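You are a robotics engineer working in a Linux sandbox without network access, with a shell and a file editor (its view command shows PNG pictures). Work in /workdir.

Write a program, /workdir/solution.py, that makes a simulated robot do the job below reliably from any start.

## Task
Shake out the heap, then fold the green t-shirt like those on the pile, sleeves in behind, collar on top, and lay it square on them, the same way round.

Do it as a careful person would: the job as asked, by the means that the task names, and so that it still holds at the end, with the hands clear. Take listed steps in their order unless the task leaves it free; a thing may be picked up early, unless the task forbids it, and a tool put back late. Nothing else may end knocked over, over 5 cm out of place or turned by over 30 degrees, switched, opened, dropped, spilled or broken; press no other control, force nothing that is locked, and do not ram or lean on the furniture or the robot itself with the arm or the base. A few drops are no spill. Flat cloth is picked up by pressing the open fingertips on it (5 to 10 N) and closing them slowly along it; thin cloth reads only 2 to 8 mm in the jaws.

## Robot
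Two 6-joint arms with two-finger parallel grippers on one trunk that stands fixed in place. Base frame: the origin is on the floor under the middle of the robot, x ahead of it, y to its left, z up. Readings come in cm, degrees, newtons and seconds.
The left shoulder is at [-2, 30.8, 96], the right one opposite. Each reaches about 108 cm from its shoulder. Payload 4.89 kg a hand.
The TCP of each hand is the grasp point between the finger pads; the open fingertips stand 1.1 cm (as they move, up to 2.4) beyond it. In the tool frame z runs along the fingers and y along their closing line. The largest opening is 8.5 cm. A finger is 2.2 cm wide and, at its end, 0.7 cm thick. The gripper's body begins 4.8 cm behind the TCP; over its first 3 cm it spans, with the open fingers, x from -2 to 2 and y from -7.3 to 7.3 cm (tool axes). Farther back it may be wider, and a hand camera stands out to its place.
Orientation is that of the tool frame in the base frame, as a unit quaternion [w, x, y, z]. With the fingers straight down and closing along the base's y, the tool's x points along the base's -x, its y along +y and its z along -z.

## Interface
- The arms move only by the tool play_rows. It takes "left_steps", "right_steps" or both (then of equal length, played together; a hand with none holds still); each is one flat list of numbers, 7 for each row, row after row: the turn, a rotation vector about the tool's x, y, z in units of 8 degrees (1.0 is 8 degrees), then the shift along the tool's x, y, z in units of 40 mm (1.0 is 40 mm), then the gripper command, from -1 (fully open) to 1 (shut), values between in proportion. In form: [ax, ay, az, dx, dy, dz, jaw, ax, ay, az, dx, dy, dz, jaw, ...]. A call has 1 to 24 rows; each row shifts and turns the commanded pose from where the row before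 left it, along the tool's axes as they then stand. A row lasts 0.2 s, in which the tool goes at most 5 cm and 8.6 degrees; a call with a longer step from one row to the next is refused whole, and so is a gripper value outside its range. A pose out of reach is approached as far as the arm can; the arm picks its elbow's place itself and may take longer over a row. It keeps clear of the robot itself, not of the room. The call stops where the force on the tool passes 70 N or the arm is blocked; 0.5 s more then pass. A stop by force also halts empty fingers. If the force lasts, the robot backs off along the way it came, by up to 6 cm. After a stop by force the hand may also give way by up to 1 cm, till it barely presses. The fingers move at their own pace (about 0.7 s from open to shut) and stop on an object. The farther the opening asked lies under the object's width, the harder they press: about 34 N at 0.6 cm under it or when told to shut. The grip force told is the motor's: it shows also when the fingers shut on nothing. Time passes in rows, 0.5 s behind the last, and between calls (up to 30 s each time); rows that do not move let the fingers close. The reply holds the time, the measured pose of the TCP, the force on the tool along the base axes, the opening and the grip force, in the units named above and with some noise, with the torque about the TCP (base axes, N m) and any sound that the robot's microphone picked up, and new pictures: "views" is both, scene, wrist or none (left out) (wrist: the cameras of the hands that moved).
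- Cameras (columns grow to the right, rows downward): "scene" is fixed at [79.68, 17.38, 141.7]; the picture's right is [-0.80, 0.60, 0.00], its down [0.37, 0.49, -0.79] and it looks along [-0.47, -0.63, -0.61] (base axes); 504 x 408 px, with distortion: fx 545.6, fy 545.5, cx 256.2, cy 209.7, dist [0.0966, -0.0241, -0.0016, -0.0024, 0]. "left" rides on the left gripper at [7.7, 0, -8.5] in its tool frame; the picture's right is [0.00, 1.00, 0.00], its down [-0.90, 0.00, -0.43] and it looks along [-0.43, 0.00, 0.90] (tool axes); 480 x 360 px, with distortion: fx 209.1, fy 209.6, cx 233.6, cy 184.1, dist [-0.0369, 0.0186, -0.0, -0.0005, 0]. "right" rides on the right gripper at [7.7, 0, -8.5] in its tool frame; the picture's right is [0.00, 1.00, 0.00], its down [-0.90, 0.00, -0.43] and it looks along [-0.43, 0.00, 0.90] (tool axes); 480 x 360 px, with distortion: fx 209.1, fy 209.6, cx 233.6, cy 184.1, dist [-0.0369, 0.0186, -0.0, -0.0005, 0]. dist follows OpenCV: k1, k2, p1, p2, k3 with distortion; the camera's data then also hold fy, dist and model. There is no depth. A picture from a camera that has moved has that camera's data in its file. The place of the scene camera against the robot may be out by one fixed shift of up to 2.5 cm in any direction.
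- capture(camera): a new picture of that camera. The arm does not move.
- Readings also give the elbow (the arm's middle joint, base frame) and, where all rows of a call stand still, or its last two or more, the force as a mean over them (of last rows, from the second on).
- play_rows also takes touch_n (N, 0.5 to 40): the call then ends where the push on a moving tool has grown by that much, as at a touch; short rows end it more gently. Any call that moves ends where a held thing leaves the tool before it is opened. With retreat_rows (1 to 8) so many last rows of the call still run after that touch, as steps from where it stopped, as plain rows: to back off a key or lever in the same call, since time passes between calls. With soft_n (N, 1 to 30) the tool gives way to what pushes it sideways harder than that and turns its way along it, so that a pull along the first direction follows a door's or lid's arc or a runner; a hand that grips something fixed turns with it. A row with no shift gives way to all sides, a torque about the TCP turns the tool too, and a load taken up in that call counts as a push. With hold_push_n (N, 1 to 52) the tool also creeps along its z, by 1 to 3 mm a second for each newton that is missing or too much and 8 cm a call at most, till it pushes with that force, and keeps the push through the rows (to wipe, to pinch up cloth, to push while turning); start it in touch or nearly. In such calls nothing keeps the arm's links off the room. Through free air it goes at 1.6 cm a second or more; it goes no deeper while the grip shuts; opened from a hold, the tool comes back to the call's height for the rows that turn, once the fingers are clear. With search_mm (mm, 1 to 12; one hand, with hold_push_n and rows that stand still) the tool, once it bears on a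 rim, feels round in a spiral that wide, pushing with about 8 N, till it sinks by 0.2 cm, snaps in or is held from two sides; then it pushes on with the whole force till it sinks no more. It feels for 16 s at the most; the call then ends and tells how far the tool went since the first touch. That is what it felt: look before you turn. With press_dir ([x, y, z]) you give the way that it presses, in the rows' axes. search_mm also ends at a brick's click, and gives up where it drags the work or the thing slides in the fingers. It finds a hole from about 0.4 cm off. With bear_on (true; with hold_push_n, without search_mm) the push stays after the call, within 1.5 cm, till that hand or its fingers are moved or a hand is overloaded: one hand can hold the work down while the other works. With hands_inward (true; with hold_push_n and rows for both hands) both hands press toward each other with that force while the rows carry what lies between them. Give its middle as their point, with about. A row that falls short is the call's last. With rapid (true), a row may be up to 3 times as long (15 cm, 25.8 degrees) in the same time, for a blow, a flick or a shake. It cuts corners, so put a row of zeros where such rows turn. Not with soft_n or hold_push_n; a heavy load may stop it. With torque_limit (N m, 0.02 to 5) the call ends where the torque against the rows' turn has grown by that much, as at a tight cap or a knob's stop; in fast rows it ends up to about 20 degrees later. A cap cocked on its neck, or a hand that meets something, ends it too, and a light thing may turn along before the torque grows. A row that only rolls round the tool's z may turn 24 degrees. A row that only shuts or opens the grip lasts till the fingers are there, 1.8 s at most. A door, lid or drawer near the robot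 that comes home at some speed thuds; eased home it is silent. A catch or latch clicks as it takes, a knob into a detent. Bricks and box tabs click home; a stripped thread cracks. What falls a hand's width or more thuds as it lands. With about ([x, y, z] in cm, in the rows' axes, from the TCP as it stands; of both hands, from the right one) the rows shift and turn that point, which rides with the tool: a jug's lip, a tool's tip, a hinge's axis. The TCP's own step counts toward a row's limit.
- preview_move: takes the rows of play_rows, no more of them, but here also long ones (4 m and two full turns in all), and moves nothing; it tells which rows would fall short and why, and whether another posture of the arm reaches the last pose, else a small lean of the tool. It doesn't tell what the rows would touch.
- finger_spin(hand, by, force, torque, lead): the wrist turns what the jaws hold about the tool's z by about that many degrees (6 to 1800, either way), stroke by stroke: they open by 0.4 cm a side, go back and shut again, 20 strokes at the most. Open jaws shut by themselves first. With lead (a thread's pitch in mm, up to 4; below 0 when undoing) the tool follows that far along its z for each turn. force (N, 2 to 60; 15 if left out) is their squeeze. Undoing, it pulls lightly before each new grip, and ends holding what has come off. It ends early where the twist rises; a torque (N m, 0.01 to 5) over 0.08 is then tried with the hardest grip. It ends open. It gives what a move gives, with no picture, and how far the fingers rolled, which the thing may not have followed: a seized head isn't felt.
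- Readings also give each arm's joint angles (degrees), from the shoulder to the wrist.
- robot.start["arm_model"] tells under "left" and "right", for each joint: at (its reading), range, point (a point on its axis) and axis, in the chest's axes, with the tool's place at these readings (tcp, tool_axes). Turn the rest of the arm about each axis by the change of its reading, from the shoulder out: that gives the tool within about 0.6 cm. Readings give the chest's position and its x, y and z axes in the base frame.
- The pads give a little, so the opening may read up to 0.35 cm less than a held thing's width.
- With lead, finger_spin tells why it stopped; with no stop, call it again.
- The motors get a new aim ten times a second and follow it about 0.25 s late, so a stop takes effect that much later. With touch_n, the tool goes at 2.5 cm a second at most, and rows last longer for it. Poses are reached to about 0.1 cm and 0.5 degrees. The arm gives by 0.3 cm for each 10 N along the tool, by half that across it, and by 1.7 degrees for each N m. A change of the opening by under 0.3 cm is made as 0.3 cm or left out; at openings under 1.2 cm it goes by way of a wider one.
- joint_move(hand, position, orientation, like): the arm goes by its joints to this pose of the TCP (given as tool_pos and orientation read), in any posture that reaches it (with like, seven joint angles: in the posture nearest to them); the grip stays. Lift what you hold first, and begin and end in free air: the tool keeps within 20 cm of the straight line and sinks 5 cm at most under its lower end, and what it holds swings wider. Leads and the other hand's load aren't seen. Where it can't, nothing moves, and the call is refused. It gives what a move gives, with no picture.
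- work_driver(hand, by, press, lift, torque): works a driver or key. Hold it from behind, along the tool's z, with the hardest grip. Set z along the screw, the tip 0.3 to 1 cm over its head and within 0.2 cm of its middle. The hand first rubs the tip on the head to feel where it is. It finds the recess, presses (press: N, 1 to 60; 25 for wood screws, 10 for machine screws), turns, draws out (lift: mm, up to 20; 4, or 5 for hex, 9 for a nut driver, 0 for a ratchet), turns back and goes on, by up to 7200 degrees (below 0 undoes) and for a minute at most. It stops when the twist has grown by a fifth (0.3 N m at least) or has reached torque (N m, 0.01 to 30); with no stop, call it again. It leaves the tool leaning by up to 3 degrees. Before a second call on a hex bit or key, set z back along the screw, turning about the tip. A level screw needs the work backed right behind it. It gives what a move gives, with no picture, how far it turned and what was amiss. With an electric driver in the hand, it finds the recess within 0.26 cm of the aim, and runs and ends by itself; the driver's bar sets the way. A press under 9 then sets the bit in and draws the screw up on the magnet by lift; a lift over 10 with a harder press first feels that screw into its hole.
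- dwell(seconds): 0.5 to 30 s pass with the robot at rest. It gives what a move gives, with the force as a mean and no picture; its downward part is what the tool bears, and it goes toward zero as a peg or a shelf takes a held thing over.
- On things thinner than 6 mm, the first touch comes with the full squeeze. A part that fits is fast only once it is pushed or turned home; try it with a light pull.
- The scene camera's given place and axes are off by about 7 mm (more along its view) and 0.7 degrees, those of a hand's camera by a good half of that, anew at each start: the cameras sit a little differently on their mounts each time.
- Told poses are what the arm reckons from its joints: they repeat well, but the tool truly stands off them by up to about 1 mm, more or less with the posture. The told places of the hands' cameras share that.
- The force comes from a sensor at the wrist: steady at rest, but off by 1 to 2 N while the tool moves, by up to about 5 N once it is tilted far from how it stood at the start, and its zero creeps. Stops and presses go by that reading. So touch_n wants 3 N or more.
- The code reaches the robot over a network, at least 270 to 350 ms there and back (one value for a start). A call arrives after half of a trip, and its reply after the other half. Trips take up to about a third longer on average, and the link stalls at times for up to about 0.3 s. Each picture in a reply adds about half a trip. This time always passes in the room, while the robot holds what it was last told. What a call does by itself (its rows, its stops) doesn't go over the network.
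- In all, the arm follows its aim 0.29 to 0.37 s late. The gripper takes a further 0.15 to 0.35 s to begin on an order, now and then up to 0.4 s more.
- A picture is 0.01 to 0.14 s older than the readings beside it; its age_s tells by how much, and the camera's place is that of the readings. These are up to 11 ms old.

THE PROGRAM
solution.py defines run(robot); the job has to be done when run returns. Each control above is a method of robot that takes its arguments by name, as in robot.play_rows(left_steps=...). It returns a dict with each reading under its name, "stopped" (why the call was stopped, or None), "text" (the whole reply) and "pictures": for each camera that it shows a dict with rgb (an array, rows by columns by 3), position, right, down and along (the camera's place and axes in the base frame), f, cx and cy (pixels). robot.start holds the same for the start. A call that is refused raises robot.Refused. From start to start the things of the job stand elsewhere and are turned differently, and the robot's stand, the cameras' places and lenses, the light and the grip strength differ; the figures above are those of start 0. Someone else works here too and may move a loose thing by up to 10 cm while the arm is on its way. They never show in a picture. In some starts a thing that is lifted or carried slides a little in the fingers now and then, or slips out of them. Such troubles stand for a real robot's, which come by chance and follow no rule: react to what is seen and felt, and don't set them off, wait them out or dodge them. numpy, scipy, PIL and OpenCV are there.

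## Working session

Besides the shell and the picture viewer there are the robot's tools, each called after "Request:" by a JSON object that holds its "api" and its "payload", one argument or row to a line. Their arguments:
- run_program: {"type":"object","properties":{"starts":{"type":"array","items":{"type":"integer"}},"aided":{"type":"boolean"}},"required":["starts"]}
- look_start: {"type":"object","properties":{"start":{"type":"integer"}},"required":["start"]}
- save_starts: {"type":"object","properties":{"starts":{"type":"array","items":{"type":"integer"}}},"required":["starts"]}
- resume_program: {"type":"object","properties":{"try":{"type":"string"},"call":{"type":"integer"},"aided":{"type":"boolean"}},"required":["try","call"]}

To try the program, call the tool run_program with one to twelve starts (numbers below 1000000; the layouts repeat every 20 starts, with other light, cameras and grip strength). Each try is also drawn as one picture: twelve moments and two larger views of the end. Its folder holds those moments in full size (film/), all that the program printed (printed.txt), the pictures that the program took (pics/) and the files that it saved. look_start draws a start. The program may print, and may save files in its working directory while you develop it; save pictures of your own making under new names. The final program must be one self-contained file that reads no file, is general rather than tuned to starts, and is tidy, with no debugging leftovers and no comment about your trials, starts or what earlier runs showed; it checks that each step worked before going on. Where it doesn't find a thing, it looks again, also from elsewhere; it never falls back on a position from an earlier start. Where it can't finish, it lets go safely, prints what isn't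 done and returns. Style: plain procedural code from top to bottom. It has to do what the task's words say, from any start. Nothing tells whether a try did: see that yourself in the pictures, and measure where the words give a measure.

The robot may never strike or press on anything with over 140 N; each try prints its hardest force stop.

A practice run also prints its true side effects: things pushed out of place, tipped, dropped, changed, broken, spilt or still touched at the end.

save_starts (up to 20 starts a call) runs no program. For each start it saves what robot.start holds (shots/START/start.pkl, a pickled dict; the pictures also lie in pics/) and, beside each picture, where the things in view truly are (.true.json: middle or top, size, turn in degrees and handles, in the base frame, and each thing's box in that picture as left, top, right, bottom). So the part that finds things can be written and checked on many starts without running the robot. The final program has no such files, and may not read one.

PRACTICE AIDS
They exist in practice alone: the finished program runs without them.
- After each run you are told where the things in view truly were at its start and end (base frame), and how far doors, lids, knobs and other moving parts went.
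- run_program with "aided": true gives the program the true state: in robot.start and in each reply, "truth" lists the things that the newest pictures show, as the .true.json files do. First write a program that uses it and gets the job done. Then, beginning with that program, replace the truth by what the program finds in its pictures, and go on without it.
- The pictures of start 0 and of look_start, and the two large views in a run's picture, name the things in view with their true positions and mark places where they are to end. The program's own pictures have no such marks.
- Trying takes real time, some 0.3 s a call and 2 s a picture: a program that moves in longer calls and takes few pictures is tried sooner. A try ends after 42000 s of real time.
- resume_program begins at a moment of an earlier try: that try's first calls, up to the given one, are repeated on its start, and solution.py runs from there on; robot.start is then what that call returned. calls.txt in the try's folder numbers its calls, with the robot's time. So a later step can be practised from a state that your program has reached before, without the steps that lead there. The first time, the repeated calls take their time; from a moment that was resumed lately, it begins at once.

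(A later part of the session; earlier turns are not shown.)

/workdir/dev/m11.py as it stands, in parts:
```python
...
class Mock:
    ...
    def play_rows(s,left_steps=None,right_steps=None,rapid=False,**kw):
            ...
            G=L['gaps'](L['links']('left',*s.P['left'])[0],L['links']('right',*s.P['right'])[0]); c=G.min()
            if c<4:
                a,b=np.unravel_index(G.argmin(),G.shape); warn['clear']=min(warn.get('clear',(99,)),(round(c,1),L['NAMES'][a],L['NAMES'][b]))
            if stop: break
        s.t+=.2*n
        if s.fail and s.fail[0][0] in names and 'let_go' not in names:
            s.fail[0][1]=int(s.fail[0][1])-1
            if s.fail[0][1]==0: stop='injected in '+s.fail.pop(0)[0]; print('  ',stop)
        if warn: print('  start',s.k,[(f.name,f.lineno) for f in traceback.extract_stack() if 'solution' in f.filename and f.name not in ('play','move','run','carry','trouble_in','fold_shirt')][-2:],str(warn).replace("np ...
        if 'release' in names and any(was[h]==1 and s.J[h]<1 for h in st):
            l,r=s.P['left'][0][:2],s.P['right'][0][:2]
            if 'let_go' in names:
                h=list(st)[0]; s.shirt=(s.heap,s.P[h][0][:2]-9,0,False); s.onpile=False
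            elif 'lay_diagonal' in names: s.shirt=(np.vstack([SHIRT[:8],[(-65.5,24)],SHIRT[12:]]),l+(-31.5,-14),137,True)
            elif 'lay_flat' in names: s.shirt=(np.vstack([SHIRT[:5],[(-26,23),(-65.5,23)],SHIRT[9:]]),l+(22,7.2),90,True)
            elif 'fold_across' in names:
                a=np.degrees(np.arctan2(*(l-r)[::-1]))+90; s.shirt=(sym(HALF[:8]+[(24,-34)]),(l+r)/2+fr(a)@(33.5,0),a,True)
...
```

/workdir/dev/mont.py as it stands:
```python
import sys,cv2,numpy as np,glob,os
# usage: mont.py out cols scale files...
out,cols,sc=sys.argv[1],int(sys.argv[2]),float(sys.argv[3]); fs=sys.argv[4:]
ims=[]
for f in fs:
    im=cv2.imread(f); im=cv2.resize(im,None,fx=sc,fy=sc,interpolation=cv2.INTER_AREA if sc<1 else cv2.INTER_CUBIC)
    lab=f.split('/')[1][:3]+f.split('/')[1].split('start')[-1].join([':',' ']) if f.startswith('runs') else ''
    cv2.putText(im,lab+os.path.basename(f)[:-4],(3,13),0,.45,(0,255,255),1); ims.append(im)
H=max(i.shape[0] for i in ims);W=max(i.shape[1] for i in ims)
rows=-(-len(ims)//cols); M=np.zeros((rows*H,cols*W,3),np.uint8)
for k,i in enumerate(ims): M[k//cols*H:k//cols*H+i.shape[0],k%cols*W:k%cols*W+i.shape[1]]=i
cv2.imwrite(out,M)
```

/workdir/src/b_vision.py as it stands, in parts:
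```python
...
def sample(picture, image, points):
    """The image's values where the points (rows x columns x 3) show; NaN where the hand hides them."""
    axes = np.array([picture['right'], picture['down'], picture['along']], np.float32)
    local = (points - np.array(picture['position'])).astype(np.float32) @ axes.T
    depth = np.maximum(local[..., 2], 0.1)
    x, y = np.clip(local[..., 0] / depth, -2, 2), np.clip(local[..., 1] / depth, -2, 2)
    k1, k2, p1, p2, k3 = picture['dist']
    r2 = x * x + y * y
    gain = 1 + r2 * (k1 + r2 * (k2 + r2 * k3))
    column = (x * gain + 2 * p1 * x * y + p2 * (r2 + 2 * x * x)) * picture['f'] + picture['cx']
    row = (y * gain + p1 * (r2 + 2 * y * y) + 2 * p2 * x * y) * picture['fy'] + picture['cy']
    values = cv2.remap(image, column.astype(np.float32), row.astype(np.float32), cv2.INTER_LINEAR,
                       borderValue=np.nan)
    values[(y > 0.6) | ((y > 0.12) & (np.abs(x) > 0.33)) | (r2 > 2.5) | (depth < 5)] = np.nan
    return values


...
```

Request:
{"api": "run_program", "payload": {
  "starts": [1417,1437,1457,1477,1497,1517,1537,1403,1423,1411,1400,1416],
  "aided": true
}}

```text
start 1417: the program ran to its end; ended at 418 s after 156 calls; force stops 0; side effects: none; picture: runs/033_start1417/film.png
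truly, at the start (base frame, cm): green t-shirt middle [76.6, 36.8, 78.1], its own corners (two of the hem, then the upper outer ends) [[88.6, 31.4, 74.3], [74.1, 35.2, 74.2], [89.6, 42.6, 74.2], [81.7, 27.3, 74.1]], the middle of its top edge [65.6, 44.3, 74.8], 13% lying open
truly, at the end (base frame, cm): green t-shirt middle [91.7, 41.7, 77.9], its own corners (two of the hem, then the upper outer ends) [[98.9, 36.7, 74.2], [88.5, 36.2, 74.1], [84.2, 41.8, 74.1], [97.6, 45.5, 74.1]], the middle of its top edge [91.5, 39.6, 74.6], 14% lying open
The right hand did not get clear: the right hand fell short.
The right hand did not get clear: the right hand fell short.
The left hand did not get clear: the left hand fell short.
The shirt is not folded neatly on the pile: the shoulder and the hem could not be pinched together.

start 1437: the program ran to its end; ended at 426 s after 135 calls; force stops 0; side effects: none; picture: runs/033_start1437/film.png
truly, at the start (base frame, cm): green t-shirt middle [76.6, 36.8, 78.1], its own corners (two of the hem, then the upper outer ends) [[88.6, 31.4, 74.3], [74.1, 35.2, 74.2], [89.6, 42.6, 74.2], [81.7, 27.3, 74.1]], the middle of its top edge [65.6, 44.3, 74.8], 13% lying open
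truly, at the end (base frame, cm): green t-shirt middle [73.5, 30.9, 77.1], its own corners (two of the hem, then the upper outer ends) [[75.2, 31.3, 74.2], [76.2, 40.8, 74.1], [67.6, 38.2, 74.5], [64.5, 26.7, 74.6]], the middle of its top edge [66.7, 34.5, 81.5], 16% lying open
The right hand did not get clear: the right hand fell short.
The shirt is not folded neatly on the pile: the left hand fell short.

start 1457: the program ran to its end; ended at 493 s after 153 calls; force stops 0; side effects: none; picture: runs/033_start1457/film.png
truly, at the start (base frame, cm): green t-shirt middle [76.6, 36.8, 78.1], its own corners (two of the hem, then the upper outer ends) [[88.6, 31.4, 74.3], [74.1, 35.2, 74.2], [89.6, 42.6, 74.2], [81.7, 27.3, 74.1]], the middle of its top edge [65.6, 44.3, 74.8], 13% lying open
truly, at the end (base frame, cm): green t-shirt middle [61.0, 99.7, 80.2], its own corners (two of the hem, then the upper outer ends) [[80.2, 97.8, 78.9], [72.1, 92.4, 79.0], [62.0, 106.1, 80.4], [69.1, 92.4, 78.9]], the middle of its top edge [76.8, 94.4, 79.2], 26% lying open
The shirt is not folded neatly on the pile: the folded shirt does not lie smooth and square on the pile.

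start 1477: the program ran to its end; ended at 380 s after 123 calls; force stops 0; side effects: none; picture: runs/033_start1477/film.png
truly, at the start (base frame, cm): green t-shirt middle [76.6, 36.8, 78.1], its own corners (two of the hem, then the upper outer ends) [[88.6, 31.4, 74.3], [74.1, 35.2, 74.2], [89.6, 42.6, 74.2], [81.7, 27.3, 74.1]], the middle of its top edge [65.6, 44.3, 74.8], 13% lying open
truly, at the end (base frame, cm): green t-shirt middle [77.8, 33.4, 77.3], its own corners (two of the hem, then the upper outer ends) [[61.8, 32.0, 74.5], [75.3, 38.4, 74.9], [74.0, 43.5, 75.5], [70.3, 30.0, 74.1]], the middle of its top edge [78.4, 26.1, 83.1], 15% lying open
The right hand did not get clear: the right hand fell short.
The shirt is not folded neatly on the pile: the left hand fell short.

start 1497: the program ran to its end; ended at 385 s after 130 calls; force stops 0; side effects: pile board was pushed out of place; picture: runs/033_start1497/film.png
truly, at the start (base frame, cm): green t-shirt middle [76.6, 36.8, 78.1], its own corners (two of the hem, then the upper outer ends) [[88.6, 31.4, 74.3], [74.1, 35.2, 74.2], [89.6, 42.6, 74.2], [81.7, 27.3, 74.1]], the middle of its top edge [65.6, 44.3, 74.8], 13% lying open
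truly, at the end (base frame, cm): green t-shirt middle [76.5, 36.2, 77.0], its own corners (two of the hem, then the upper outer ends) [[64.7, 28.0, 74.7], [72.2, 42.5, 77.3], [66.9, 44.2, 75.4], [66.3, 33.9, 74.3]], the middle of its top edge [76.0, 31.4, 82.6], 15% lying open; folded green t-shirt middle [49.3, 52.6, 77.8], turned -179.0 degrees; folded green t-shirt middle [49.7, 52.3, 75.9], turned 179.0 degrees; shirt board middle [49.6, 52.1, 74.4], turned -180.0 degrees
The right hand did not get clear: the right hand fell short.
The shirt is not folded neatly on the pile: the shirt does not lie as it was set aside.
The pile is not back where it stood: the pile is not back in its place.

start 1517: the program ran to its end; ended at 346 s after 117 calls; force stops 0; side effects: pile board was pushed out of place; picture: runs/033_start1517/film.png
truly, at the start (base frame, cm): green t-shirt middle [76.6, 36.8, 78.1], its own corners (two of the hem, then the upper outer ends) [[88.6, 31.4, 74.3], [74.1, 35.2, 74.2], [89.6, 42.6, 74.2], [81.7, 27.3, 74.1]], the middle of its top edge [65.6, 44.3, 74.8], 13% lying open
truly, at the end (base frame, cm): green t-shirt middle [75.4, 33.4, 77.0], its own corners (two of the hem, then the upper outer ends) [[68.8, 26.2, 75.3], [73.4, 34.7, 77.3], [67.3, 28.2, 77.9], [80.9, 20.5, 74.4]], the middle of its top edge [72.4, 27.0, 78.5], 16% lying open; folded green t-shirt middle [48.6, 52.0, 77.8], turned -179.0 degrees; folded green t-shirt middle [48.9, 51.7, 75.9], turned 179.0 degrees; shirt board middle [48.8, 51.5, 74.4], turned 180.0 degrees
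The right hand did not get clear: the right hand fell short.
The shirt is not folded neatly on the pile: the shirt is no longer where it was.
The pile is not back where it stood: the pile is not back in its place.

start 1537: the program ran to its end; ended at 415 s after 133 calls; force stops 0; side effects: none; picture: runs/033_start1537/film.png
truly, at the start (base frame, cm): green t-shirt middle [76.6, 36.8, 78.1], its own corners (two of the hem, then the upper outer ends) [[88.6, 31.4, 74.3], [74.1, 35.2, 74.2], [89.6, 42.6, 74.2], [81.7, 27.3, 74.1]], the middle of its top edge [65.6, 44.3, 74.8], 13% lying open
truly, at the end (base frame, cm): green t-shirt middle [76.5, 30.9, 76.7], its own corners (two of the hem, then the upper outer ends) [[65.9, 35.7, 74.2], [68.2, 34.4, 75.0], [70.5, 45.3, 75.8], [69.5, 25.8, 74.1]], the middle of its top edge [68.8, 32.6, 78.8], 19% lying open
The right hand did not get clear: the right hand fell short.
The shirt is not folded neatly on the pile: the left hand fell short.

start 1403: the program ran to its end; ended at 346 s after 117 calls; force stops 0; side effects: none; picture: runs/033_start1403/film.png
truly, at the start (base frame, cm): green t-shirt middle [56.8, 19.2, 78.1], its own corners (two of the hem, then the upper outer ends) [[68.8, 13.8, 74.3], [54.3, 17.6, 74.2], [69.8, 25.0, 74.1], [61.9, 9.7, 74.1]], the middle of its top edge [45.8, 26.8, 74.8], 13% lying open
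truly, at the end (base frame, cm): green t-shirt middle [55.0, 20.5, 74.7], its own corners (two of the hem, then the upper outer ends) [[80.2, 3.1, 74.2], [34.5, 7.3, 74.2], [30.5, 20.0, 74.1], [77.2, 11.7, 74.7]], the middle of its top edge [53.5, 3.4, 74.5], 49% lying open; folded green t-shirt middle [49.2, 80.4, 77.8], turned -76.0 degrees; folded green t-shirt middle [49.5, 80.8, 75.9], turned -78.0 degrees
The shirt is not folded neatly on the pile: the cross fold has not come out right.

start 1423: the program ran to its end; ended at 401 s after 132 calls; force stops 0; side effects: none; picture: runs/033_start1423/film.png
truly, at the start (base frame, cm): green t-shirt middle [56.8, 19.2, 78.1], its own corners (two of the hem, then the upper outer ends) [[68.8, 13.9, 74.3], [54.3, 17.6, 74.2], [69.8, 25.0, 74.1], [61.9, 9.7, 74.1]], the middle of its top edge [45.8, 26.8, 74.8], 13% lying open
truly, at the end (base frame, cm): green t-shirt middle [48.6, 79.1, 80.1], its own corners (two of the hem, then the upper outer ends) [[62.6, 88.2, 79.0], [59.2, 75.8, 80.1], [54.4, 81.8, 80.3], [57.3, 77.7, 78.9]], the middle of its top edge [65.9, 81.7, 79.0], 29% lying open

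start 1411: the program ran to its end; ended at 384 s after 124 calls; force stops 0; side effects: none; picture: runs/033_start1411/film.png
truly, at the start (base frame, cm): green t-shirt middle [60.8, 13.3, 78.1], its own corners (two of the hem, then the upper outer ends) [[73.5, 16.9, 74.3], [59.9, 10.5, 74.2], [67.2, 26.1, 74.2], [70.8, 9.2, 74.1]], the middle of its top edge [47.5, 12.2, 74.8], 13% lying open; folded green t-shirt middle [45.7, 70.2, 77.8], turned -98.0 degrees
truly, at the end (base frame, cm): green t-shirt middle [44.8, 69.2, 80.0], its own corners (two of the hem, then the upper outer ends) [[60.8, 69.1, 79.0], [56.5, 58.9, 80.1], [48.8, 71.0, 79.9], [50.1, 64.0, 78.9]], the middle of its top edge [62.2, 67.1, 79.2], 28% lying open; folded green t-shirt middle [45.5, 69.6, 77.8], turned -97.0 degrees; shirt board middle [46.0, 69.7, 74.4], turned -98.0 degrees

start 1400: the program ran to its end; ended at 392 s after 128 calls; force stops 0; side effects: none; picture: runs/033_start1400/film.png
truly, at the start (base frame, cm): green t-shirt middle [56.3, -37.7, 78.1], its own corners (two of the hem, then the upper outer ends) [[69.4, -39.4, 74.3], [54.5, -39.9, 74.2], [67.2, -28.4, 74.2], [64.0, -45.4, 74.1]], the middle of its top edge [43.7, -33.6, 74.7], 13% lying open
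truly, at the end (base frame, cm): green t-shirt middle [48.7, 28.5, 80.1], its own corners (two of the hem, then the upper outer ends) [[62.6, 31.7, 79.1], [63.1, 25.7, 79.0], [53.2, 32.5, 79.7], [54.4, 24.0, 78.9]], the middle of its top edge [65.9, 32.6, 79.0], 27% lying open

start 1416: the program ran to its end; ended at 384 s after 129 calls; force stops 0; side effects: none; picture: runs/033_start1416/film.png
truly, at the start (base frame, cm): green t-shirt middle [71.1, -1.0, 78.1], its own corners (two of the hem, then the upper outer ends) [[84.0, 1.4, 74.3], [70.0, -3.7, 74.2], [78.6, 11.1, 74.1], [80.7, -6.0, 74.1]], the middle of its top edge [57.8, -1.0, 74.8], 13% lying open
truly, at the end (base frame, cm): green t-shirt middle [62.9, 61.6, 80.0], its own corners (two of the hem, then the upper outer ends) [[77.1, 57.8, 79.0], [68.4, 49.9, 80.4], [68.9, 63.7, 79.8], [67.4, 55.9, 78.9]], the middle of its top edge [79.6, 55.1, 79.0], 29% lying open; shirt board middle [64.5, 61.4, 74.4], turned -109.0 degrees
```

```bash
cd /workdir; for k in 1417 1437 1457 1477; do echo "=== $k"; grep -v -E "^  pile|^down|^felt|^SURVEY|T corner|T hang|^high|^air|^spread|T cross" runs/033_start$k/log.txt | sed 's/np.float64//g; s/np.float32//g; s/array//g' | cut -c1-210 | sed -n '1p;/^FLAT/,$p' | head -42; done
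```

```text
=== 1417
VARIANT (1.0, 4.5)
FLAT -22.82 21.78 [((-49.84404686450161), (-2.3119484179292376)), ((-50.22033959490379), (-0.3617018205600529)), ((-50.8464408443713), (-2.2466284973771202))]
pinched t 220.1 | l [77.08, 34.79, 76.65] F[-1.6, 1.4, 7.5] gap 0.4 g 21.9 j -158.2 | r [37.32, 36.26, 76.87] F[0.2, 0.1, 7.1] gap 0.45 g 21.8 j 43.7
cross hang t 231.1 | l [28.97, 46.01, 115.14] F[0.0, 0.0, -1.3] gap 0.4 g 21.7 j -123.3 | r [45.63, 8.6, 114.98] F[-0.6, 0.3, -1.3] gap 0.4 g 22.0 j -77.9
   T front own [[57.7, 20.6, 63.1], [42.3, 50.0, 74.2], [45.4, 56.9, 74.1], [63.9, 19.1, 65.2]] neck [42.9, 29.5, 74.2] open 0.45 top 77.4 corners [[39.1, 59.2, 75.1], [50.8, 18.2, 72.3], [82.9, 21.3, 74.8], [6
FRONT (([42.73, 28.52]), (-155.3408094449387)) ((1.0), (0.175), (55.219734)) [-0.17 -0.98]
HALF [((-34.283283247698286), (-2.68273394983724)), ((-33.59757515369342), (0.029195234877081082)), ((-33.90228223668009), (-0.2011460205405748)), ((-34.55708713937982), (-1.1688658291688865)), ((-34.6201052827
pinched t 266.7 | l [66.14, 53.21, 77.25] F[-0.9, 0.1, 7.6] gap 0.72 g 17.5 j -164.5 | r [40.45, 42.21, 76.77] F[1.4, -0.8, 7.6] gap 0.35 g 21.6 j 35.5
slack t 281.2 | l [66.13, 53.23, 77.25] F[-0.3, 0.4, 7.6] gap 0.72 g 17.9 j -164.5 | r [40.72, 44.3, 76.85] F[1.7, 0.1, 7.5] gap 0.64 g 4.3 j 40.3
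pinched t 285.8 | l [66.14, 53.23, 77.24] F[-0.8, 0.1, 7.6] gap 0.72 g 18.1 j -164.5 | r [40.72, 44.32, 76.89] F[0.0, 0.0, 0.4] gap 0.45 g 22.1 j 40.3
pinched t 300.4 | l [66.14, 53.23, 77.25] F[-0.3, -0.1, 7.5] gap 0.72 g 17.3 j -164.5 | r [41.3, 46.4, 76.89] F[0.4, 0.5, 7.9] gap 0.4 g 21.8 j 44.5
MISHAP fold_shirt: the shoulder and the hem could not be pinched together t 305.3 | l [66.13, 53.23, 77.25] F[-0.3, 0.2, 7.2] gap 0.67 g 17.5 j -164.5 | r [40.13, 43.97, 87.09] F[-0.2, -0.6, -0.2] gap 7.01 g 0.
   T  own [[54.1, 20.3, 66.3], [42.8, 51.4, 74.2], [46.9, 57.5, 74.1], [60.5, 18.2, 68.3]] neck [40.7, 33.9, 74.2] open 0.42 top 77.8 corners [[41.0, 60.2, 75.0], [50.1, 18.3, 73.2], [80.1, 23.5, 74.8], [63.8, 
MISHAP lift_off: the right hand fell short t 308.4 | l [66.17, 53.24, 77.25] F[-0.8, -0.1, 7.4] gap 0.67 g 18.1 j -164.5 | r [39.69, 43.13, 91.0] F[-0.4, -0.1, 0.0] gap 7.01 g 0.1 j 44.3
   T  own [[54.1, 20.3, 66.3], [42.8, 51.4, 74.2], [46.9, 57.5, 74.1], [60.5, 18.2, 68.3]] neck [40.7, 33.9, 74.2] open 0.42 top 77.8 corners [[41.0, 60.2, 75.0], [50.1, 18.3, 73.2], [80.1, 23.5, 74.8], [63.8, 
MISHAP lift_off: the right hand fell short t 311.1 | l [66.17, 53.25, 77.24] F[-0.8, -0.2, 7.7] gap 0.67 g 18.1 j -164.5 | r [39.7, 43.14, 91.02] F[-0.2, 0.0, -0.2] gap 7.01 g 0.1 j 44.3
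   T  own [[54.1, 20.3, 66.3], [42.8, 51.4, 74.2], [46.9, 57.5, 74.1], [60.5, 18.2, 68.3]] neck [40.7, 33.9, 74.2] open 0.42 top 77.8 corners [[41.0, 60.2, 75.0], [50.1, 18.3, 73.2], [80.1, 23.5, 74.8], [63.8, 
MISHAP park: the right hand fell short t 313.3 | l [66.17, 53.25, 77.24] F[-1.1, -0.3, 7.7] gap 0.67 g 17.9 j -164.5 | r [39.68, 43.13, 91.03] F[-0.2, 0.0, -0.1] gap 8.48 g 0.0 j 44.3
   T  own [[54.1, 20.3, 66.3], [42.8, 51.4, 74.2], [46.9, 57.5, 74.1], [60.5, 18.2, 68.3]] neck [40.7, 33.9, 74.2] open 0.42 top 77.8 corners [[41.0, 60.2, 75.0], [50.1, 18.3, 73.2], [80.1, 23.5, 74.8], [63.8, 
MISHAP park: the right hand fell short t 314.9 | l [66.17, 53.25, 77.24] F[-1.1, 0.0, 7.5] gap 0.67 g 18.2 j -164.5 | r [39.68, 43.13, 91.03] F[-0.2, 0.0, -0.2] gap 8.48 g 0.2 j 44.3
   T  own [[54.1, 20.3, 66.3], [42.8, 51.4, 74.2], [46.9, 57.5, 74.1], [60.5, 18.2, 68.3]] neck [40.7, 33.9, 74.2] open 0.42 top 77.8 corners [[41.0, 60.2, 75.0], [50.1, 18.3, 73.2], [80.1, 23.5, 74.8], [63.8, 
MISHAP put_down: the left hand fell short t 326.2 | l [89.87, 40.87, 101.93] F[0.9, 0.4, -1.7] gap 0.51 g 14.4 j -9.7 | r [39.74, 43.13, 91.01] F[0.0, -0.8, -0.7] gap 8.48 g 0.0 j 44.3
   T  own [[98.9, 36.7, 74.2], [91.1, 36.6, 75.3], [86.3, 41.9, 76.6], [97.5, 45.4, 74.1]] neck [91.8, 40.4, 75.0] open 0.11 top 102.2 corners [[85.3, 47.8, 77.2], [95.4, 29.9, 77.3], [107.1, 37.3, 75.0], [94.2
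MISHAP put_down: the left hand fell short t 328.6 | l [89.89, 40.85, 113.37] F[0.7, -0.1, -3.0] gap 0.51 g 14.5 j -9.5 | r [39.74, 43.13, 91.01] F[0.2, -0.2, -0.3] gap 8.48 g 0.0 j 44.3
   T  own [[98.9, 36.6, 74.2], [89.7, 37.0, 85.5], [85.4, 41.6, 87.9], [97.5, 45.4, 74.1]] neck [91.6, 40.1, 80.4] open 0.11 top 113.5 corners [[83.6, 36.0, 89.8], [94.9, 29.4, 88.2], [106.3, 36.5, 75.2], [92.5
PUSH from [ 48.26  96.51 -89.81] to [59.56 97.74 -9.52] via [ 57  98 -80]
pushed t 347.4 | l [42.02, 87.8, 75.39] F[-4.8, -2.0, 0.1] gap 8.51 g 0.0 j -58.2 | r [39.72, 43.15, 91.02] F[0.2, -1.1, 0.1] gap 8.48 g 0.0 j 44.3
PUSH from [ 56.74  98.41 -78.52] to [59.56 97.74 -9.52] via [ 57  80 -40]
pushed t 366.8 | l [35.46, 85.45, 75.33] F[-2.0, 3.9, -0.5] gap 8.51 g 0.1 j -115.4 | r [39.72, 43.15, 91.01] F[-0.4, -0.2, -0.9] gap 8.48 g 0.0 j 44.3
PUSH from [ 56.78  80.2  -40.04] to [59.56 97.74 -9.52] via [59.56 97.74 -9.52]
MISHAP return_pile: the left hand fell short t 376.1 | l [54.18, 56.29, 88.15] F[1.0, 0.4, -0.5] gap 8.51 g 0.0 j 19.6 | r [39.73, 43.15, 91.01] F[0.6, -0.8, -0.4] gap 8.48 g 0.1 j 44.3
   T  own [[98.9, 36.7, 74.2], [88.5, 36.2, 74.1], [84.2, 41.8, 74.1], [97.6, 45.5, 74.1]] neck [91.5, 39.6, 74.6] open 0.14 top 86.8 corners [[79.0, 43.2, 79.1], [90.8, 29.0, 74.1], [106.6, 36.8, 75.2], [94.0,
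PUSH from [ 56.79  80.21 -40.11] to [59.56 97.74 -9.52] via [59.56 97.74 -9.52]
pushed t 408.0 | l [69.87, 79.2, 75.35] F[0.8, -5.3, -0.2] gap 8.51 g 0.0 j 42.0 | r [47.91, -35.0, 116.16] F[-0.3, -0.8, -0.7] gap 8.48 g 0.0 j -8.7
END t 417.7 | l [48.05, 62.04, 116.09] F[0.3, 0.6, -0.4] gap 8.51 g 0.1 j -42.2 | r [47.9, -34.96, 116.18] F[0.1, 0.3, -1.0] gap 8.48 g 0.0 j -8.7
=== 1437
VARIANT (2.8, 7)
FLAT -22.16 21.1 [((-50.50738156238486), (-2.5025390248852766)), ((-50.40324866125952), (-0.38481516110796254)), ((-50.79909498413602), (-2.2805991559900085))]
pinched t 239.9 | l [77.23, 36.16, 76.63] F[-2.0, -0.1, 7.8] gap 0.41 g 32.8 j -159.1 | r [38.66, 36.74, 76.79] F[0.9, 0.5, 7.2] gap 0.48 g 32.5 j 43.5
cross hang t 250.8 | l [29.18, 46.51, 114.95] F[0.4, -0.4, -1.0] gap 0.41 g 32.9 j -123.6 | r [45.45, 9.75, 114.97] F[-0.4, 0.6, 0.0] gap 0.41 g 32.4 j -76.6
   T front own [[58.5, 21.4, 64.8], [42.6, 50.7, 74.1], [45.4, 58.1, 74.1], [64.3, 19.1, 64.7]] neck [42.9, 29.1, 74.2] open 0.47 top 77.4 corners [[40.1, 58.9, 74.6], [50.2, 18.6, 72.3], [82.9, 23.2, 75.1], [6
FRONT (([42.55, 28.87]), (-154.0146636648949)) ((1.0), (0.325), (46.347504)) [-0.35 -0.23]
HALF [((-35.05970831347493), (-3.52597644682344)), ((-35.23145958781067), (-0.6837152656871731)), ((-35.454114860628415), (-0.007464329651092378)), ((-34.789175924255005), (-1.2442170873450682)), ((-34.62666537
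pinched t 287.4 | l [66.77, 54.51, 76.96] F[-0.8, -0.2, 6.5] gap 0.77 g 22.4 j -164.4 | r [42.62, 43.36, 76.77] F[1.7, -1.3, 8.8] gap 0.44 g 33.2 j 33.9
pinched t 298.9 | l [66.77, 54.52, 76.95] F[-0.7, -0.3, 6.6] gap 0.77 g 22.3 j -164.4 | r [43.2, 45.6, 76.84] F[1.6, 1.3, 7.3] gap 0.48 g 32.5 j 38.0
PUSH from [ 46.4   97.25 -85.33] to [ 48.    51.06 -90.  ] via [ 48.    51.06 -90.  ]
MISHAP fold_shirt: the left hand fell short t 325.8 | l [45.16, 120.13, 88.96] F[-0.4, -0.4, 0.1] gap 8.52 g 0.1 j -158.7 | r [62.16, 23.19, 77.04] F[0.6, -0.5, 7.9] gap 0.48 g 32.8 j 7.9
   T  own [[59.0, 17.4, 45.8], [64.5, 18.6, 73.4], [70.2, 22.0, 64.9], [65.8, 17.8, 35.1]] neck [57.5, 18.5, 70.5] open 0.12 top 78.1 corners [[58.2, 23.2, 77.0], [54.6, 18.5, 63.2], [90.4, 19.4, 73.2], [90.3, 
MISHAP put_down: the right hand fell short t 343.8 | l [48.19, 62.03, 115.96] F[0.0, -0.2, -0.6] gap 8.52 g 0.0 j -41.7 | r [71.63, 29.09, 145.38] F[1.7, -2.9, -2.8] gap 0.48 g 32.7 j -0.4
   T  own [[66.8, 30.4, 111.9], [73.3, 34.9, 139.5], [72.0, 37.5, 129.6], [70.9, 30.2, 100.9]] neck [70.4, 36.4, 135.2] open 0.08 top 148.6 corners [[66.3, 31.4, 111.0], [74.3, 23.4, 109.3], [88.5, 30.1, 124.3]
MISHAP put_down: the right hand fell short t 345.8 | l [48.2, 62.01, 115.96] F[-0.1, 0.1, -0.5] gap 8.52 g 0.2 j -41.7 | r [71.98, 29.22, 145.35] F[0.3, -2.9, -3.4] gap 0.48 g 33.4 j -0.8
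   T  own [[67.8, 32.0, 112.1], [74.1, 35.0, 139.9], [73.2, 37.7, 129.9], [72.4, 31.2, 101.2]] neck [71.6, 36.9, 135.4] open 0.07 top 148.8 corners [[67.5, 33.0, 111.2], [74.7, 24.1, 109.5], [88.8, 28.0, 124.3]
PUSH from [ 46.4   97.25 -85.33] to [59.03 97.81 -9.38] via [ 63  65 -50]
pushed t 370.9 | l [44.11, 74.84, 75.31] F[-4.5, 4.3, 0.2] gap 8.52 g 0.1 j -110.3 | r [47.86, -35.0, 116.28] F[0.3, 0.8, -1.3] gap 8.52 g 0.0 j -9.0
PUSH from [ 62.95  65.97 -48.23] to [59.03 97.81 -9.38] via [ 57  74 -30]
pushed t 392.4 | l [78.83, 72.31, 75.35] F[4.0, -3.8, -0.5] gap 8.52 g 0.0 j 120.0 | r [47.88, -35.0, 116.27] F[0.4, 0.5, -0.5] gap 8.52 g 0.2 j -9.0
PUSH from [ 55.13  74.92 -29.33] to [59.03 97.81 -9.38] via [59.03 97.81 -9.38]
pushed t 415.1 | l [63.07, 80.69, 75.25] F[-0.3, -6.1, 1.2] gap 8.52 g 0.3 j 36.9 | r [47.87, -35.02, 116.27] F[0.2, -0.2, -0.5] gap 8.52 g 0.0 j -9.0
END t 425.4 | l [47.95, 62.08, 115.94] F[-0.1, 0.1, -0.5] gap 8.52 g 0.0 j -42.3 | r [47.86, -35.01, 116.27] F[0.7, 1.0, -0.5] gap 8.52 g 0.1 j -9.0
=== 1457
VARIANT (1.0, 4.5)
FLAT -22.89 21.09 [((-49.61463122929949), (-2.098190234233498)), ((-49.53602405335621), (-0.47472441482092864)), ((-49.95076848603405), (-2.6388808138347777))]
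pinched t 223.9 | l [76.4, 36.07, 76.64] F[-0.9, 0.4, 8.1] gap 0.36 g 31.1 j -159.3 | r [37.16, 37.05, 76.76] F[1.8, 0.3, 7.7] gap 0.31 g 30.4 j 44.2
cross hang t 234.9 | l [28.92, 47.33, 114.95] F[0.4, -0.1, -1.5] gap 0.36 g 31.3 j -124.9 | r [45.54, 10.3, 114.9] F[-0.6, -0.1, -1.9] gap 0.31 g 30.7 j -76.6
   T front own [[55.4, 19.3, 64.0], [37.8, 52.0, 75.2], [50.1, 60.7, 74.1], [67.8, 19.0, 64.7]] neck [43.7, 31.5, 74.4] open 0.45 top 78.4 corners [[37.8, 52.0, 75.2], [50.2, 18.8, 73.0], [82.5, 23.5, 75.2], [6
FRONT (([43.77, 32.04]), (-154.3474665844883)) ((1.0), (0.25), (45.326298)) [0.07 0.54]
HALF [((-32.88987950410451), (-2.1478441068660263)), ((-31.96924315708844), (-0.22644644756436125)), ((-32.59801662353798), (0.046216062131741766)), ((-32.47809609349485), (-0.2578730741414359)), ((-32.33286206
pinched t 278.5 | l [65.2, 55.92, 77.11] F[0.0, -0.4, 7.3] gap 0.6 g 10.7 j -164.3 | r [40.76, 45.03, 76.87] F[1.1, 0.5, 5.6] gap 0.65 g 13.0 j 35.3
PUSH from [ 47.73  98.38 -88.73] to [ 48.    52.03 -90.  ] via [ 51.  83. -80.]
pushed t 314.8 | l [41.83, 101.41, 75.35] F[-0.4, 5.7, -1.4] gap 8.52 g 0.0 j -152.0 | r [61.51, 23.79, 77.19] F[-0.4, -3.3, 9.3] gap 0.6 g 12.4 j 8.4
PUSH from [ 51.05  84.24 -78.96] to [ 48.    52.03 -90.  ] via [ 48.    52.03 -90.  ]
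pushed t 335.9 | l [53.65, 71.87, 75.4] F[0.9, 5.8, -1.5] gap 8.52 g 0.1 j -139.0 | r [61.51, 23.8, 77.19] F[0.1, -3.7, 9.3] gap 0.6 g 12.2 j 8.4
   T aside own [[57.2, 21.6, 45.9], [62.0, 20.0, 74.2], [72.6, 21.8, 64.2], [65.7, 16.7, 36.2]] neck [58.3, 18.8, 72.4] open 0.12 top 78.7 corners [[57.8, 22.6, 46.7], [55.3, 17.3, 65.2], [91.0, 19.8, 74.0], [9
ASIDE -8.88 26.89 26.76
slack t 363.0 | l [87.93, 27.45, 77.29] F[1.4, -0.8, 7.0] gap 0.55 g 4.5 j -149.1 | r [61.5, 23.79, 77.19] F[0.1, -3.0, 9.1] gap 0.6 g 12.3 j 8.4
pinched t 368.9 | l [87.92, 27.34, 77.47] F[0.5, 0.5, 1.8] gap 0.41 g 20.4 j -149.0 | r [61.51, 23.79, 77.19] F[0.2, -2.7, 9.5] gap 0.6 g 12.0 j 8.4
over t 385.0 | l [36.65, 60.57, 135.86] F[0.4, -0.3, -1.4] gap 0.29 g 30.2 j -142.1 | r [40.16, 33.51, 133.09] F[-0.9, -2.5, -3.5] gap 0.6 g 11.6 j -42.3
   T over own [[40.8, 30.3, 94.7], [39.5, 34.1, 123.7], [33.7, 47.3, 112.8], [42.2, 41.4, 85.6]] neck [42.1, 31.2, 121.8] open 0.08 top 135.2 corners [[32.0, 61.0, 129.8], [39.6, 30.4, 95.4], [42.9, 28.5, 114.5
laid t 396.1 | l [37.34, 66.88, 82.73] F[1.4, 0.0, 0.5] gap 0.29 g 30.9 j -152.0 | r [37.99, 39.36, 82.78] F[1.5, 0.0, -0.3] gap 0.6 g 11.9 j -32.8
   T stacked own [[51.3, 32.5, 79.0], [44.4, 39.5, 79.0], [56.3, 51.9, 80.4], [44.0, 42.4, 78.9]] neck [47.2, 35.2, 79.2] open 0.25 top 83.7 corners [[37.6, 67.7, 81.2], [36.6, 37.3, 80.7], [63.6, 35.1, 78.8], 
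STACK (([47.25, 35.56]), (-98.80937090831881)) ((0.975), (0.35), (47.76561)) ([48.7, 52.2, 77.8], -89.0)
   neck [ 0.62 -1.5 ] turn -10.02 out [0.45 0.45] [3.08 0.63] rough 3.31
MISHAP fold_shirt: the folded shirt does not lie smooth and square on the pile t 415.3 | l [48.39, 83.34, 109.01] F[1.0, 0.0, -0.6] gap 8.52 g 0.1 j -57.5 | r [48.0, -35.0, 115.76] F[0.5, 0.9, 0.9] gap 8.52 g 0
   T  own [[51.3, 32.5, 79.0], [44.4, 39.5, 79.0], [56.3, 51.9, 80.4], [44.0, 42.4, 78.9]] neck [47.2, 35.2, 79.2] open 0.25 top 83.7 corners [[37.6, 67.7, 81.2], [36.6, 37.3, 80.7], [63.6, 35.1, 78.8], [59.8, 
PUSH from [ 48.38  53.35 -88.79] to [59.49 98.73 -9.55] via [ 60  83 -90]
pushed t 434.2 | l [52.01, 63.18, 75.47] F[-1.5, -6.7, 0.5] gap 8.52 g 0.0 j 53.4 | r [47.99, -35.02, 115.76] F[0.5, 0.5, 1.0] gap 8.52 g 0.1 j -9.1
PUSH from [ 59.27  83.74 -88.97] to [59.49 98.73 -9.55] via [ 63  47 -20]
pushed t 459.3 | l [42.26, 48.37, 75.23] F[-5.1, 3.7, 0.7] gap 8.57 g 0.3 j -56.8 | r [47.98, -35.02, 115.76] F[1.0, 0.8, 0.6] gap 8.52 g 0.0 j -9.1
PUSH from [ 64.1   49.37 -19.01] to [59.49 98.73 -9.55] via [59.49 98.73 -9.55]
pushed t 482.7 | l [63.38, 81.45, 75.24] F[1.8, -8.1, 1.3] gap 8.52 g 0.4 j 35.9 | r [48.0, -35.03, 115.75] F[0.6, 0.3, 0.2] gap 8.52 g 0.0 j -9.1
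END t 493.1 | l [48.04, 61.99, 115.94] F[0.2, 0.7, -0.2] gap 8.52 g 0.0 j -42.0 | r [47.99, -35.01, 115.76] F[0.5, 0.5, 1.3] gap 8.52 g 0.0 j -9.1
=== 1477
VARIANT (2.8, 7)
FLAT -21.94 21.57 [((-50.11803393998663), (-2.363946653826411)), ((-50.23031036610072), (-0.4657464077698461)), ((-50.585563360235476), (-2.0779859018007736))]
pinched t 206.1 | l [76.49, 36.36, 76.63] F[-1.3, -0.6, 7.1] gap 0.36 g 20.8 j -159.1 | r [37.64, 36.66, 76.8] F[0.8, 0.9, 6.8] gap 0.4 g 21.2 j 43.8
cross hang t 217.0 | l [28.96, 46.46, 114.83] F[-1.1, -1.3, -0.4] gap 0.36 g 20.9 j -124.3 | r [45.51, 9.84, 115.0] F[-0.2, 1.0, 0.1] gap 0.36 g 20.7 j -76.8
   T front own [[57.1, 19.6, 63.3], [39.9, 48.9, 74.9], [46.9, 59.5, 74.1], [64.1, 18.3, 68.4]] neck [43.1, 30.4, 74.2] open 0.45 top 78.2 corners [[39.6, 56.4, 74.5], [52.4, 17.9, 72.6], [82.8, 24.2, 75.2], [6
FRONT (([42.63, 30.24]), (-153.63377508834873)) ((0.975), (0.125), (51.59179)) [-0.47 -0.16]
HALF [((-33.815509261092345), (-3.069759693101449)), ((-33.61285453281458), (-0.2960302500368041)), ((-33.54256527701021), (-0.2199213489197161)), ((-33.13725582045467), (-0.7086457216242763)), ((-33.1585945199
pinched t 253.7 | l [65.18, 55.49, 77.0] F[-1.5, -0.9, 7.4] gap 0.84 g 20.7 j -164.7 | r [40.1, 43.53, 76.85] F[0.6, 1.7, 7.1] gap 0.57 g 14.4 j 34.0
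  short left [85.02 39.5  87.48] [85.09 39.59 88.38]
PUSH from [ 48.63  97.38 -89.55] to [ 48.   51.5 -90. ] via [ 51.  80. -80.]
MISHAP fold_shirt: the left hand fell short t 281.0 | l [43.86, 120.62, 88.72] F[-1.0, -0.8, 0.2] gap 8.53 g 0.1 j -163.7 | r [61.0, 22.76, 77.01] F[0.1, 1.1, 4.9] gap 0.57 g 13.9 j 8.2
   T  own [[58.9, 21.1, 43.5], [63.7, 22.4, 74.2], [72.3, 21.7, 62.0], [64.2, 14.1, 35.2]] neck [58.1, 19.8, 70.9] open 0.09 top 78.0 corners [[55.4, 21.5, 63.7], [61.9, 13.6, 41.4], [90.7, 18.1, 74.8], [91.8, 
MISHAP put_down: the right hand fell short t 299.4 | l [47.87, 62.01, 115.89] F[-0.4, -0.6, 0.4] gap 8.53 g 0.1 j -42.5 | r [71.57, 28.78, 145.54] F[0.2, 1.1, 1.1] gap 0.57 g 13.4 j -3.2
   T  own [[67.6, 24.5, 112.4], [71.7, 33.2, 144.6], [72.7, 36.3, 127.1], [70.9, 25.8, 102.8]] neck [70.8, 32.2, 137.4] open 0.07 top 148.3 corners [[69.9, 35.8, 110.0], [67.6, 24.5, 112.4], [84.7, 25.5, 123.3]
MISHAP put_down: the right hand fell short t 301.6 | l [47.87, 62.03, 115.89] F[-0.3, 0.0, 0.6] gap 8.53 g 0.0 j -42.5 | r [71.99, 29.16, 145.61] F[0.4, 0.4, 1.3] gap 0.57 g 13.8 j 0.7
   T  own [[68.9, 26.0, 112.4], [72.1, 33.6, 145.1], [73.8, 37.2, 127.7], [72.3, 27.3, 103.0]] neck [71.3, 33.1, 137.8] open 0.07 top 148.7 corners [[71.5, 37.4, 110.4], [69.9, 24.5, 116.8], [85.5, 26.2, 123.8]
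PUSH from [ 48.63  97.38 -89.55] to [59.02 98.41 -9.33] via [ 63  68 -50]
pushed t 327.2 | l [42.74, 77.01, 75.37] F[-5.5, 3.6, 0.0] gap 8.53 g 0.0 j 66.3 | r [48.06, -34.98, 116.01] F[0.5, 0.9, -0.4] gap 8.53 g 0.1 j -9.1
PUSH from [ 62.67  69.48 -48.82] to [59.02 98.41 -9.33] via [ 57  74 -40]
pushed t 348.3 | l [78.36, 68.5, 75.32] F[3.3, -2.9, 0.4] gap 8.53 g 0.0 j 113.2 | r [48.09, -34.99, 115.99] F[-0.1, 1.1, -0.2] gap 8.53 g 0.1 j -9.1
PUSH from [ 55.15  75.12 -38.77] to [59.02 98.41 -9.33] via [59.02 98.41 -9.33]
pushed t 369.8 | l [67.32, 80.41, 75.26] F[-0.2, -4.8, 0.5] gap 8.53 g 0.0 j 39.6 | r [48.08, -35.0, 116.0] F[-0.3, 1.4, -0.1] gap 8.53 g 0.0 j -9.1
END t 379.8 | l [47.99, 61.95, 115.85] F[-0.4, -0.3, 0.1] gap 8.53 g 0.0 j -42.0 | r [48.06, -35.01, 116.0] F[0.3, 0.0, 0.2] gap 8.53 g 0.0 j -9.1
```

```bash
cd /workdir; for k in 1497 1517 1537 1403; do echo "=== $k"; grep -E "VARIANT|ASIDE|MISHAP|HALF|FRONT|T aside|STOP|short" runs/033_start$k/log.txt | sed 's/np.float64//g; s/np.float32//g; s/array//g; s/\([0-9]\.[0-9][0-9]\)[0-9]*/\1/g' | cut -c1-230 | head -14; done; grep SURVEY runs/033_start1403/log.txt | cut -c1-400
```

```text
=== 1497
VARIANT (1.0, 4.5)
FRONT (([56.56, 70.3 ]), (91.21)) ((1.0), (0.37), (49.05)) [-0.84  0.  ]
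FRONT (([44.08, 31.23]), (-153.85)) ((1.0), (0.0), (47.24)) [0.08 0.23]
HALF [((-33.57), (-3.04)), ((-33.16), (-0.30)), ((-32.36), (0.06)), ((-33.34), (-0.57)), ((-32.93), (-5.65))] ((-22.74), (23.20)) clear 66.75
   T aside own [[55.9, 17.9, 43.9], [62.1, 25.4, 74.2], [69.0, 20.9, 64.5], [64.8, 20.5, 34.0]] neck [57.1, 19.2, 70.0] open 0.11 top 77.9 corners [[54.5, 16.8, 62.9], [86.7, 17.0, 69.5], [90.3, 23.5, 75.6], [62.5, 27.1, 74.1]]
ASIDE -12.86 23.94 27.16
MISHAP fold_shirt: the shirt does not lie as it was set aside t 351.6 | l [86.23, 37.84, 107.41] F[0.1, -0.4, 0.9] gap 8.48 g 0.1 j -6.7 | r [61.23, 23.76, 76.97] F[0.1, -0.8, 7.6] gap 0.6 g 13.4 j 8.6
MISHAP put_down: the right hand fell short t 362.8 | l [47.93, 61.91, 115.9] F[-0.7, -0.1, 0.3] gap 8.48 g 0.1 j -42.2 | r [71.37, 29.62, 145.37] F[0.2, -1.1, 2.0] gap 0.6 g 13.3 j -2.1
MISHAP put_down: the right hand fell short t 364.9 | l [47.95, 61.93, 115.89] F[-0.9, -1.1, -0.4] gap 8.48 g 0.1 j -42.2 | r [71.56, 29.7, 145.38] F[0.0, -1.3, 1.2] gap 0.6 g 13.3 j 0.7
MISHAP return_pile: the pile is not back in its place t 375.5 | l [47.97, 61.91, 115.87] F[-0.9, 0.7, 0.3] gap 8.48 g 0.0 j -42.2 | r [47.91, -35.0, 116.06] F[0.1, 0.9, 0.9] gap 8.52 g 0.1 j -9.0
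MISHAP return_pile: the pile is not back in its place t 380.6 | l [62.04, 47.78, 132.36] F[0.2, -0.1, -0.4] gap 8.48 g 0.2 j -17.7 | r [47.93, -34.98, 116.08] F[-0.4, 1.2, 1.4] gap 8.52 g 0.1 j -8.9
=== 1517
VARIANT (1.0, 4.5)
FRONT (([57.2 , 69.56]), (88.20)) ((1.0), (0.42), (52.42)) [-0.4  -0.54]
FRONT (([42.82, 29.7 ]), (-154.95)) ((1.0), (0.15), (52.95)) [-0.18 -0.3 ]
HALF [((-34.47), (-2.63)), ((-32.71), (-0.10)), ((-32.63), (-0.16)), ((-33.83), (-1.03)), ((-33.74), (-10.13))] ((-23.90), (23.41)) clear 65.75
MISHAP fold_shirt: the shirt is no longer where it was t 315.8 | l [85.77, 36.48, 107.26] F[0.3, 0.9, 0.3] gap 8.51 g 0.2 j -5.9 | r [61.6, 23.02, 76.89] F[1.2, -2.0, 9.8] gap 0.48 g 43.3 j 8.2
MISHAP put_down: the right hand fell short t 325.8 | l [48.02, 61.97, 115.84] F[0.3, 0.7, -0.3] gap 8.51 g 0.1 j -42.2 | r [71.8, 29.0, 145.32] F[-1.9, 0.0, -3.1] gap 0.48 g 44.0 j -1.9
MISHAP put_down: the right hand fell short t 327.8 | l [48.02, 61.98, 115.84] F[-0.4, 0.5, -0.1] gap 8.51 g 0.0 j -42.2 | r [72.09, 29.11, 145.38] F[-1.4, 0.3, -4.0] gap 0.48 g 44.2 j -0.8
MISHAP return_pile: the pile is not back in its place t 337.5 | l [48.04, 61.99, 115.83] F[0.5, 0.8, 0.3] gap 8.51 g 0.0 j -42.3 | r [47.88, -35.02, 116.1] F[0.4, 0.6, -0.3] gap 8.48 g 0.1 j -9.0
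MISHAP return_pile: the pile is not back in its place t 342.2 | l [57.76, 48.52, 132.28] F[-0.5, 0.2, 0.3] gap 8.51 g 0.1 j -20.2 | r [47.88, -35.02, 116.1] F[0.1, 0.5, 0.0] gap 8.48 g 0.0 j -8.9
=== 1537
VARIANT (1.9, 5.5)
FRONT (([57.94, 70.23]), (90.41)) ((0.97), (0.35), (65.40)) [-0.76 -0.27]
FRONT (([42.92, 30.28]), (-154.23)) ((1.0), (0.12), (60.31)) [-0.08 -0.12]
HALF [((-33.35), (-3.06)), ((-32.76), (-0.24)), ((-33.28), (-0.05)), ((-33.33), (-0.55)), ((-33.29), (-8.23))] ((-23.37), (24.92)) clear 65.0
  short left [84.96 39.57 87.44] [84.93 39.69 88.62]
MISHAP fold_shirt: the left hand fell short t 321.1 | l [45.15, 120.28, 89.09] F[-0.3, 0.9, 0.6] gap 8.5 g 0.2 j -159.3 | r [61.13, 23.14, 76.81] F[-0.2, -2.3, 9.7] gap 0.51 g 24.9 j 8.1
MISHAP put_down: the right hand fell short t 338.6 | l [48.18, 62.08, 115.97] F[-0.9, -0.8, -0.1] gap 8.5 g 0.1 j -42.1 | r [71.5, 29.13, 145.42] F[4.7, 1.8, -5.4] gap 0.51 g 24.6 j -2.4
MISHAP put_down: the right hand fell short t 340.4 | l [48.21, 62.07, 115.96] F[-0.2, 0.5, 0.3] gap 8.5 g 0.2 j -42.1 | r [71.88, 29.34, 145.44] F[5.0, 2.5, -6.3] gap 0.51 g 25.2 j 0.4
=== 1403
VARIANT (1.9, 5.5)
FRONT (([56.43, 67.45]), (91.66)) ((1.0), (0.25), (60.92)) [-0.47  0.25]
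FRONT (([53.43,  3.87]), (-92.25)) ((1.0), (0.0), (60.77)) [-0.07  0.47]
HALF [((-32.19), (-0.66)), ((-31.95), (0.06)), ((-32.68), (-0.08)), ((-32.90), (-0.31)), ((-32.88), (-0.79))] ((-24.91), (25.19)) clear 37.5
MISHAP fold_shirt: the cross fold has not come out right t 271.6 | l [59.51, 16.1, 120.23] F[-0.4, 0.2, -0.6] gap 8.53 g 0.1 j 11.6 | r [47.83, -34.93, 115.91] F[-0.2, 0.1, 0.1] gap 8.53 g 0.1 j -9.1
SURVEY {'table': 74.01, 'walls': array([103.19, 153.14]), 'right_edge': 0.14, 'loaded': False, 'end': 45, 'pile': {'middle': array([48.73, 80.15]), 'angle': np.float64(13.045989630656985), 'size': array([34.65, 27.76]), 'fullness': np.float64(0.9824825332121294)}, 'shirt': array([56.69, 19.89]), 'pile_top': 78.81, 'near_edge': 23.19, 'clear': 37.89, 'size': array([34.65, 27.76])}
```

```bash
cd /workdir; ls runs/033_start1437 runs/033_start1437/pics | head -70; grep -n "" runs/033_start1437/calls.txt | sed -n '88,104p' | cut -c1-330; echo; grep -n "" runs/033_start1417/calls.txt | sed -n '100,122p' | cut -c1-300; grep -h HALF runs/0{20,21,23,25,33}_*/log.txt | sed 's/np.float64//g; s/[][(),]/ /g' | awk '{print $4}' | sort -n | awk '{printf "%.1f ", $1}'
```

```text
runs/033_start1437:
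calls.txt
film
film.png
log.txt
pics
printed.txt
solution.py

runs/033_start1437/pics:
000_left.json
000_left.png
000_right.json
000_right.png
000_scene.json
000_scene.png
002_left.json
002_left.png
003_right.json
003_right.png
006_left.json
006_left.png
007_right.json
007_right.png
018_left.json
018_left.png
033_left.json
033_left.png
042_left.json
042_left.png
053_left.json
053_left.png
055_left.json
055_left.png
058_left.json
058_left.png
069_right.json
069_right.png
071_right.json
071_right.png
073_right.json
073_right.png
087_left.json
087_left.png
104_left.json
104_left.png
113_scene.json
113_scene.png
121_left.json
121_left.png
136_left.json
136_left.png
139_scene.json
139_scene.png
146_scene.json
146_scene.png
148_scene.json
148_scene.png
158_left.json
158_left.png
165_left.json
165_left.png
172_left.json
172_left.png
88:88 268.7 s play_rows
89:89 272.1 s play_rows
90:90 272.5 s capture
91:91 276.4 s play_rows
92:92 282.3 s play_rows
93:93 287.4 s play_rows
94:94 290.1 s play_rows
95:95 292.1 s play_rows
96:96 294.1 s play_rows
97:97 298.9 s play_rows
98:98 304.9 s play_rows
99:99 310.5 s play_rows
100:100 313.6 s play_rows
101:101 315.6 s play_rows
102:102 320.9 s play_rows
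103:103 321.4 s capture
104:104 325.8 s play_rows

100:100 281.2 s play_rows
101:101 283.5 s play_rows
102:102 285.8 s play_rows
103:103 287.8 s play_rows
104:104 289.7 s play_rows
105:105 291.4 s play_rows
106:106 300.4 s play_rows
107:107 303.4 s play_rows
108:108 305.3 s play_rows
109:109 305.6 s capture
110:110 306.9 s play_rows
111:111 308.4 s play_rows
112:112 308.7 s capture
113:113 310.0 s play_rows
114:114 311.1 s play_rows
115:115 311.4 s capture
116:116 313.3 s play_rows
117:117 313.6 s capture
118:118 314.9 s play_rows
119:119 315.2 s capture
120:120 321.1 s play_rows
121:121 326.2 s play_rows
122:122 326.5 s capture
-36.0 -35.3 -35.2 -35.1 -35.1 -35.0 -35.0 -34.8 -34.8 -34.7 -34.7 -34.6 -34.5 -34.3 -34.3 -34.2 -34.2 -34.2 -34.2 -34.2 -34.0 -34.0 -33.9 -33.9 -33.9 -33.9 -33.8 -33.8 -33.8 -33.7 -33.7 -33.6 -33.6 -33.6 -33.6 -33.6 -33.6 -33.5 -33.5 -33.5 -33.4 -33.4 -33.4 -33.3 -33.3 -33.2 -33.2 -33.2 -33.2 -33.0 -33.0 -33.0 -32.9 -32.9 -32.8 -32.8 -32.7 -32.6 -32.6 -32.0 -32.0 
```

```bash
cd /workdir; ls runs/033_start1457/pics/*.png | tail -14; ls runs/033_start1417/pics/*.png | sed -n '17,24p'; ls runs/033_start1497/pics/*.png | tail -10
```

```text
runs/033_start1457/pics/106_scene.png
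runs/033_start1457/pics/114_left.png
runs/033_start1457/pics/126_left.png
runs/033_start1457/pics/133_left.png
runs/033_start1457/pics/140_left.png
runs/033_start1457/pics/142_left.png
runs/033_start1457/pics/143_scene.png
runs/033_start1457/pics/154_scene.png
runs/033_start1457/pics/163_left.png
runs/033_start1457/pics/165_left.png
runs/033_start1457/pics/167_scene.png
runs/033_start1457/pics/175_left.png
runs/033_start1457/pics/183_left.png
runs/033_start1457/pics/190_left.png
runs/033_start1417/pics/074_right.png
runs/033_start1417/pics/076_right.png
runs/033_start1417/pics/088_left.png
runs/033_start1417/pics/105_left.png
runs/033_start1417/pics/114_scene.png
runs/033_start1417/pics/122_left.png
runs/033_start1417/pics/141_scene.png
runs/033_start1417/pics/144_scene.png
runs/033_start1497/pics/146_left.png
runs/033_start1497/pics/148_left.png
runs/033_start1497/pics/149_scene.png
runs/033_start1497/pics/150_scene.png
runs/033_start1497/pics/153_scene.png
runs/033_start1497/pics/155_scene.png
runs/033_start1497/pics/159_scene.png
runs/033_start1497/pics/161_left.png
runs/033_start1497/pics/163_left.png
runs/033_start1497/pics/164_scene.png
```

```bash
cd /workdir; python3 dev/mont.py view/a.jpg 3 1.1 runs/033_start1457/pics/114_left.png runs/033_start1457/pics/142_left.png runs/033_start1457/pics/143_scene.png runs/033_start1457/pics/163_left.png runs/033_start1417/pics/141_scene.png runs/033_start1417/pics/144_scene.png
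```

```text
(no output)
```

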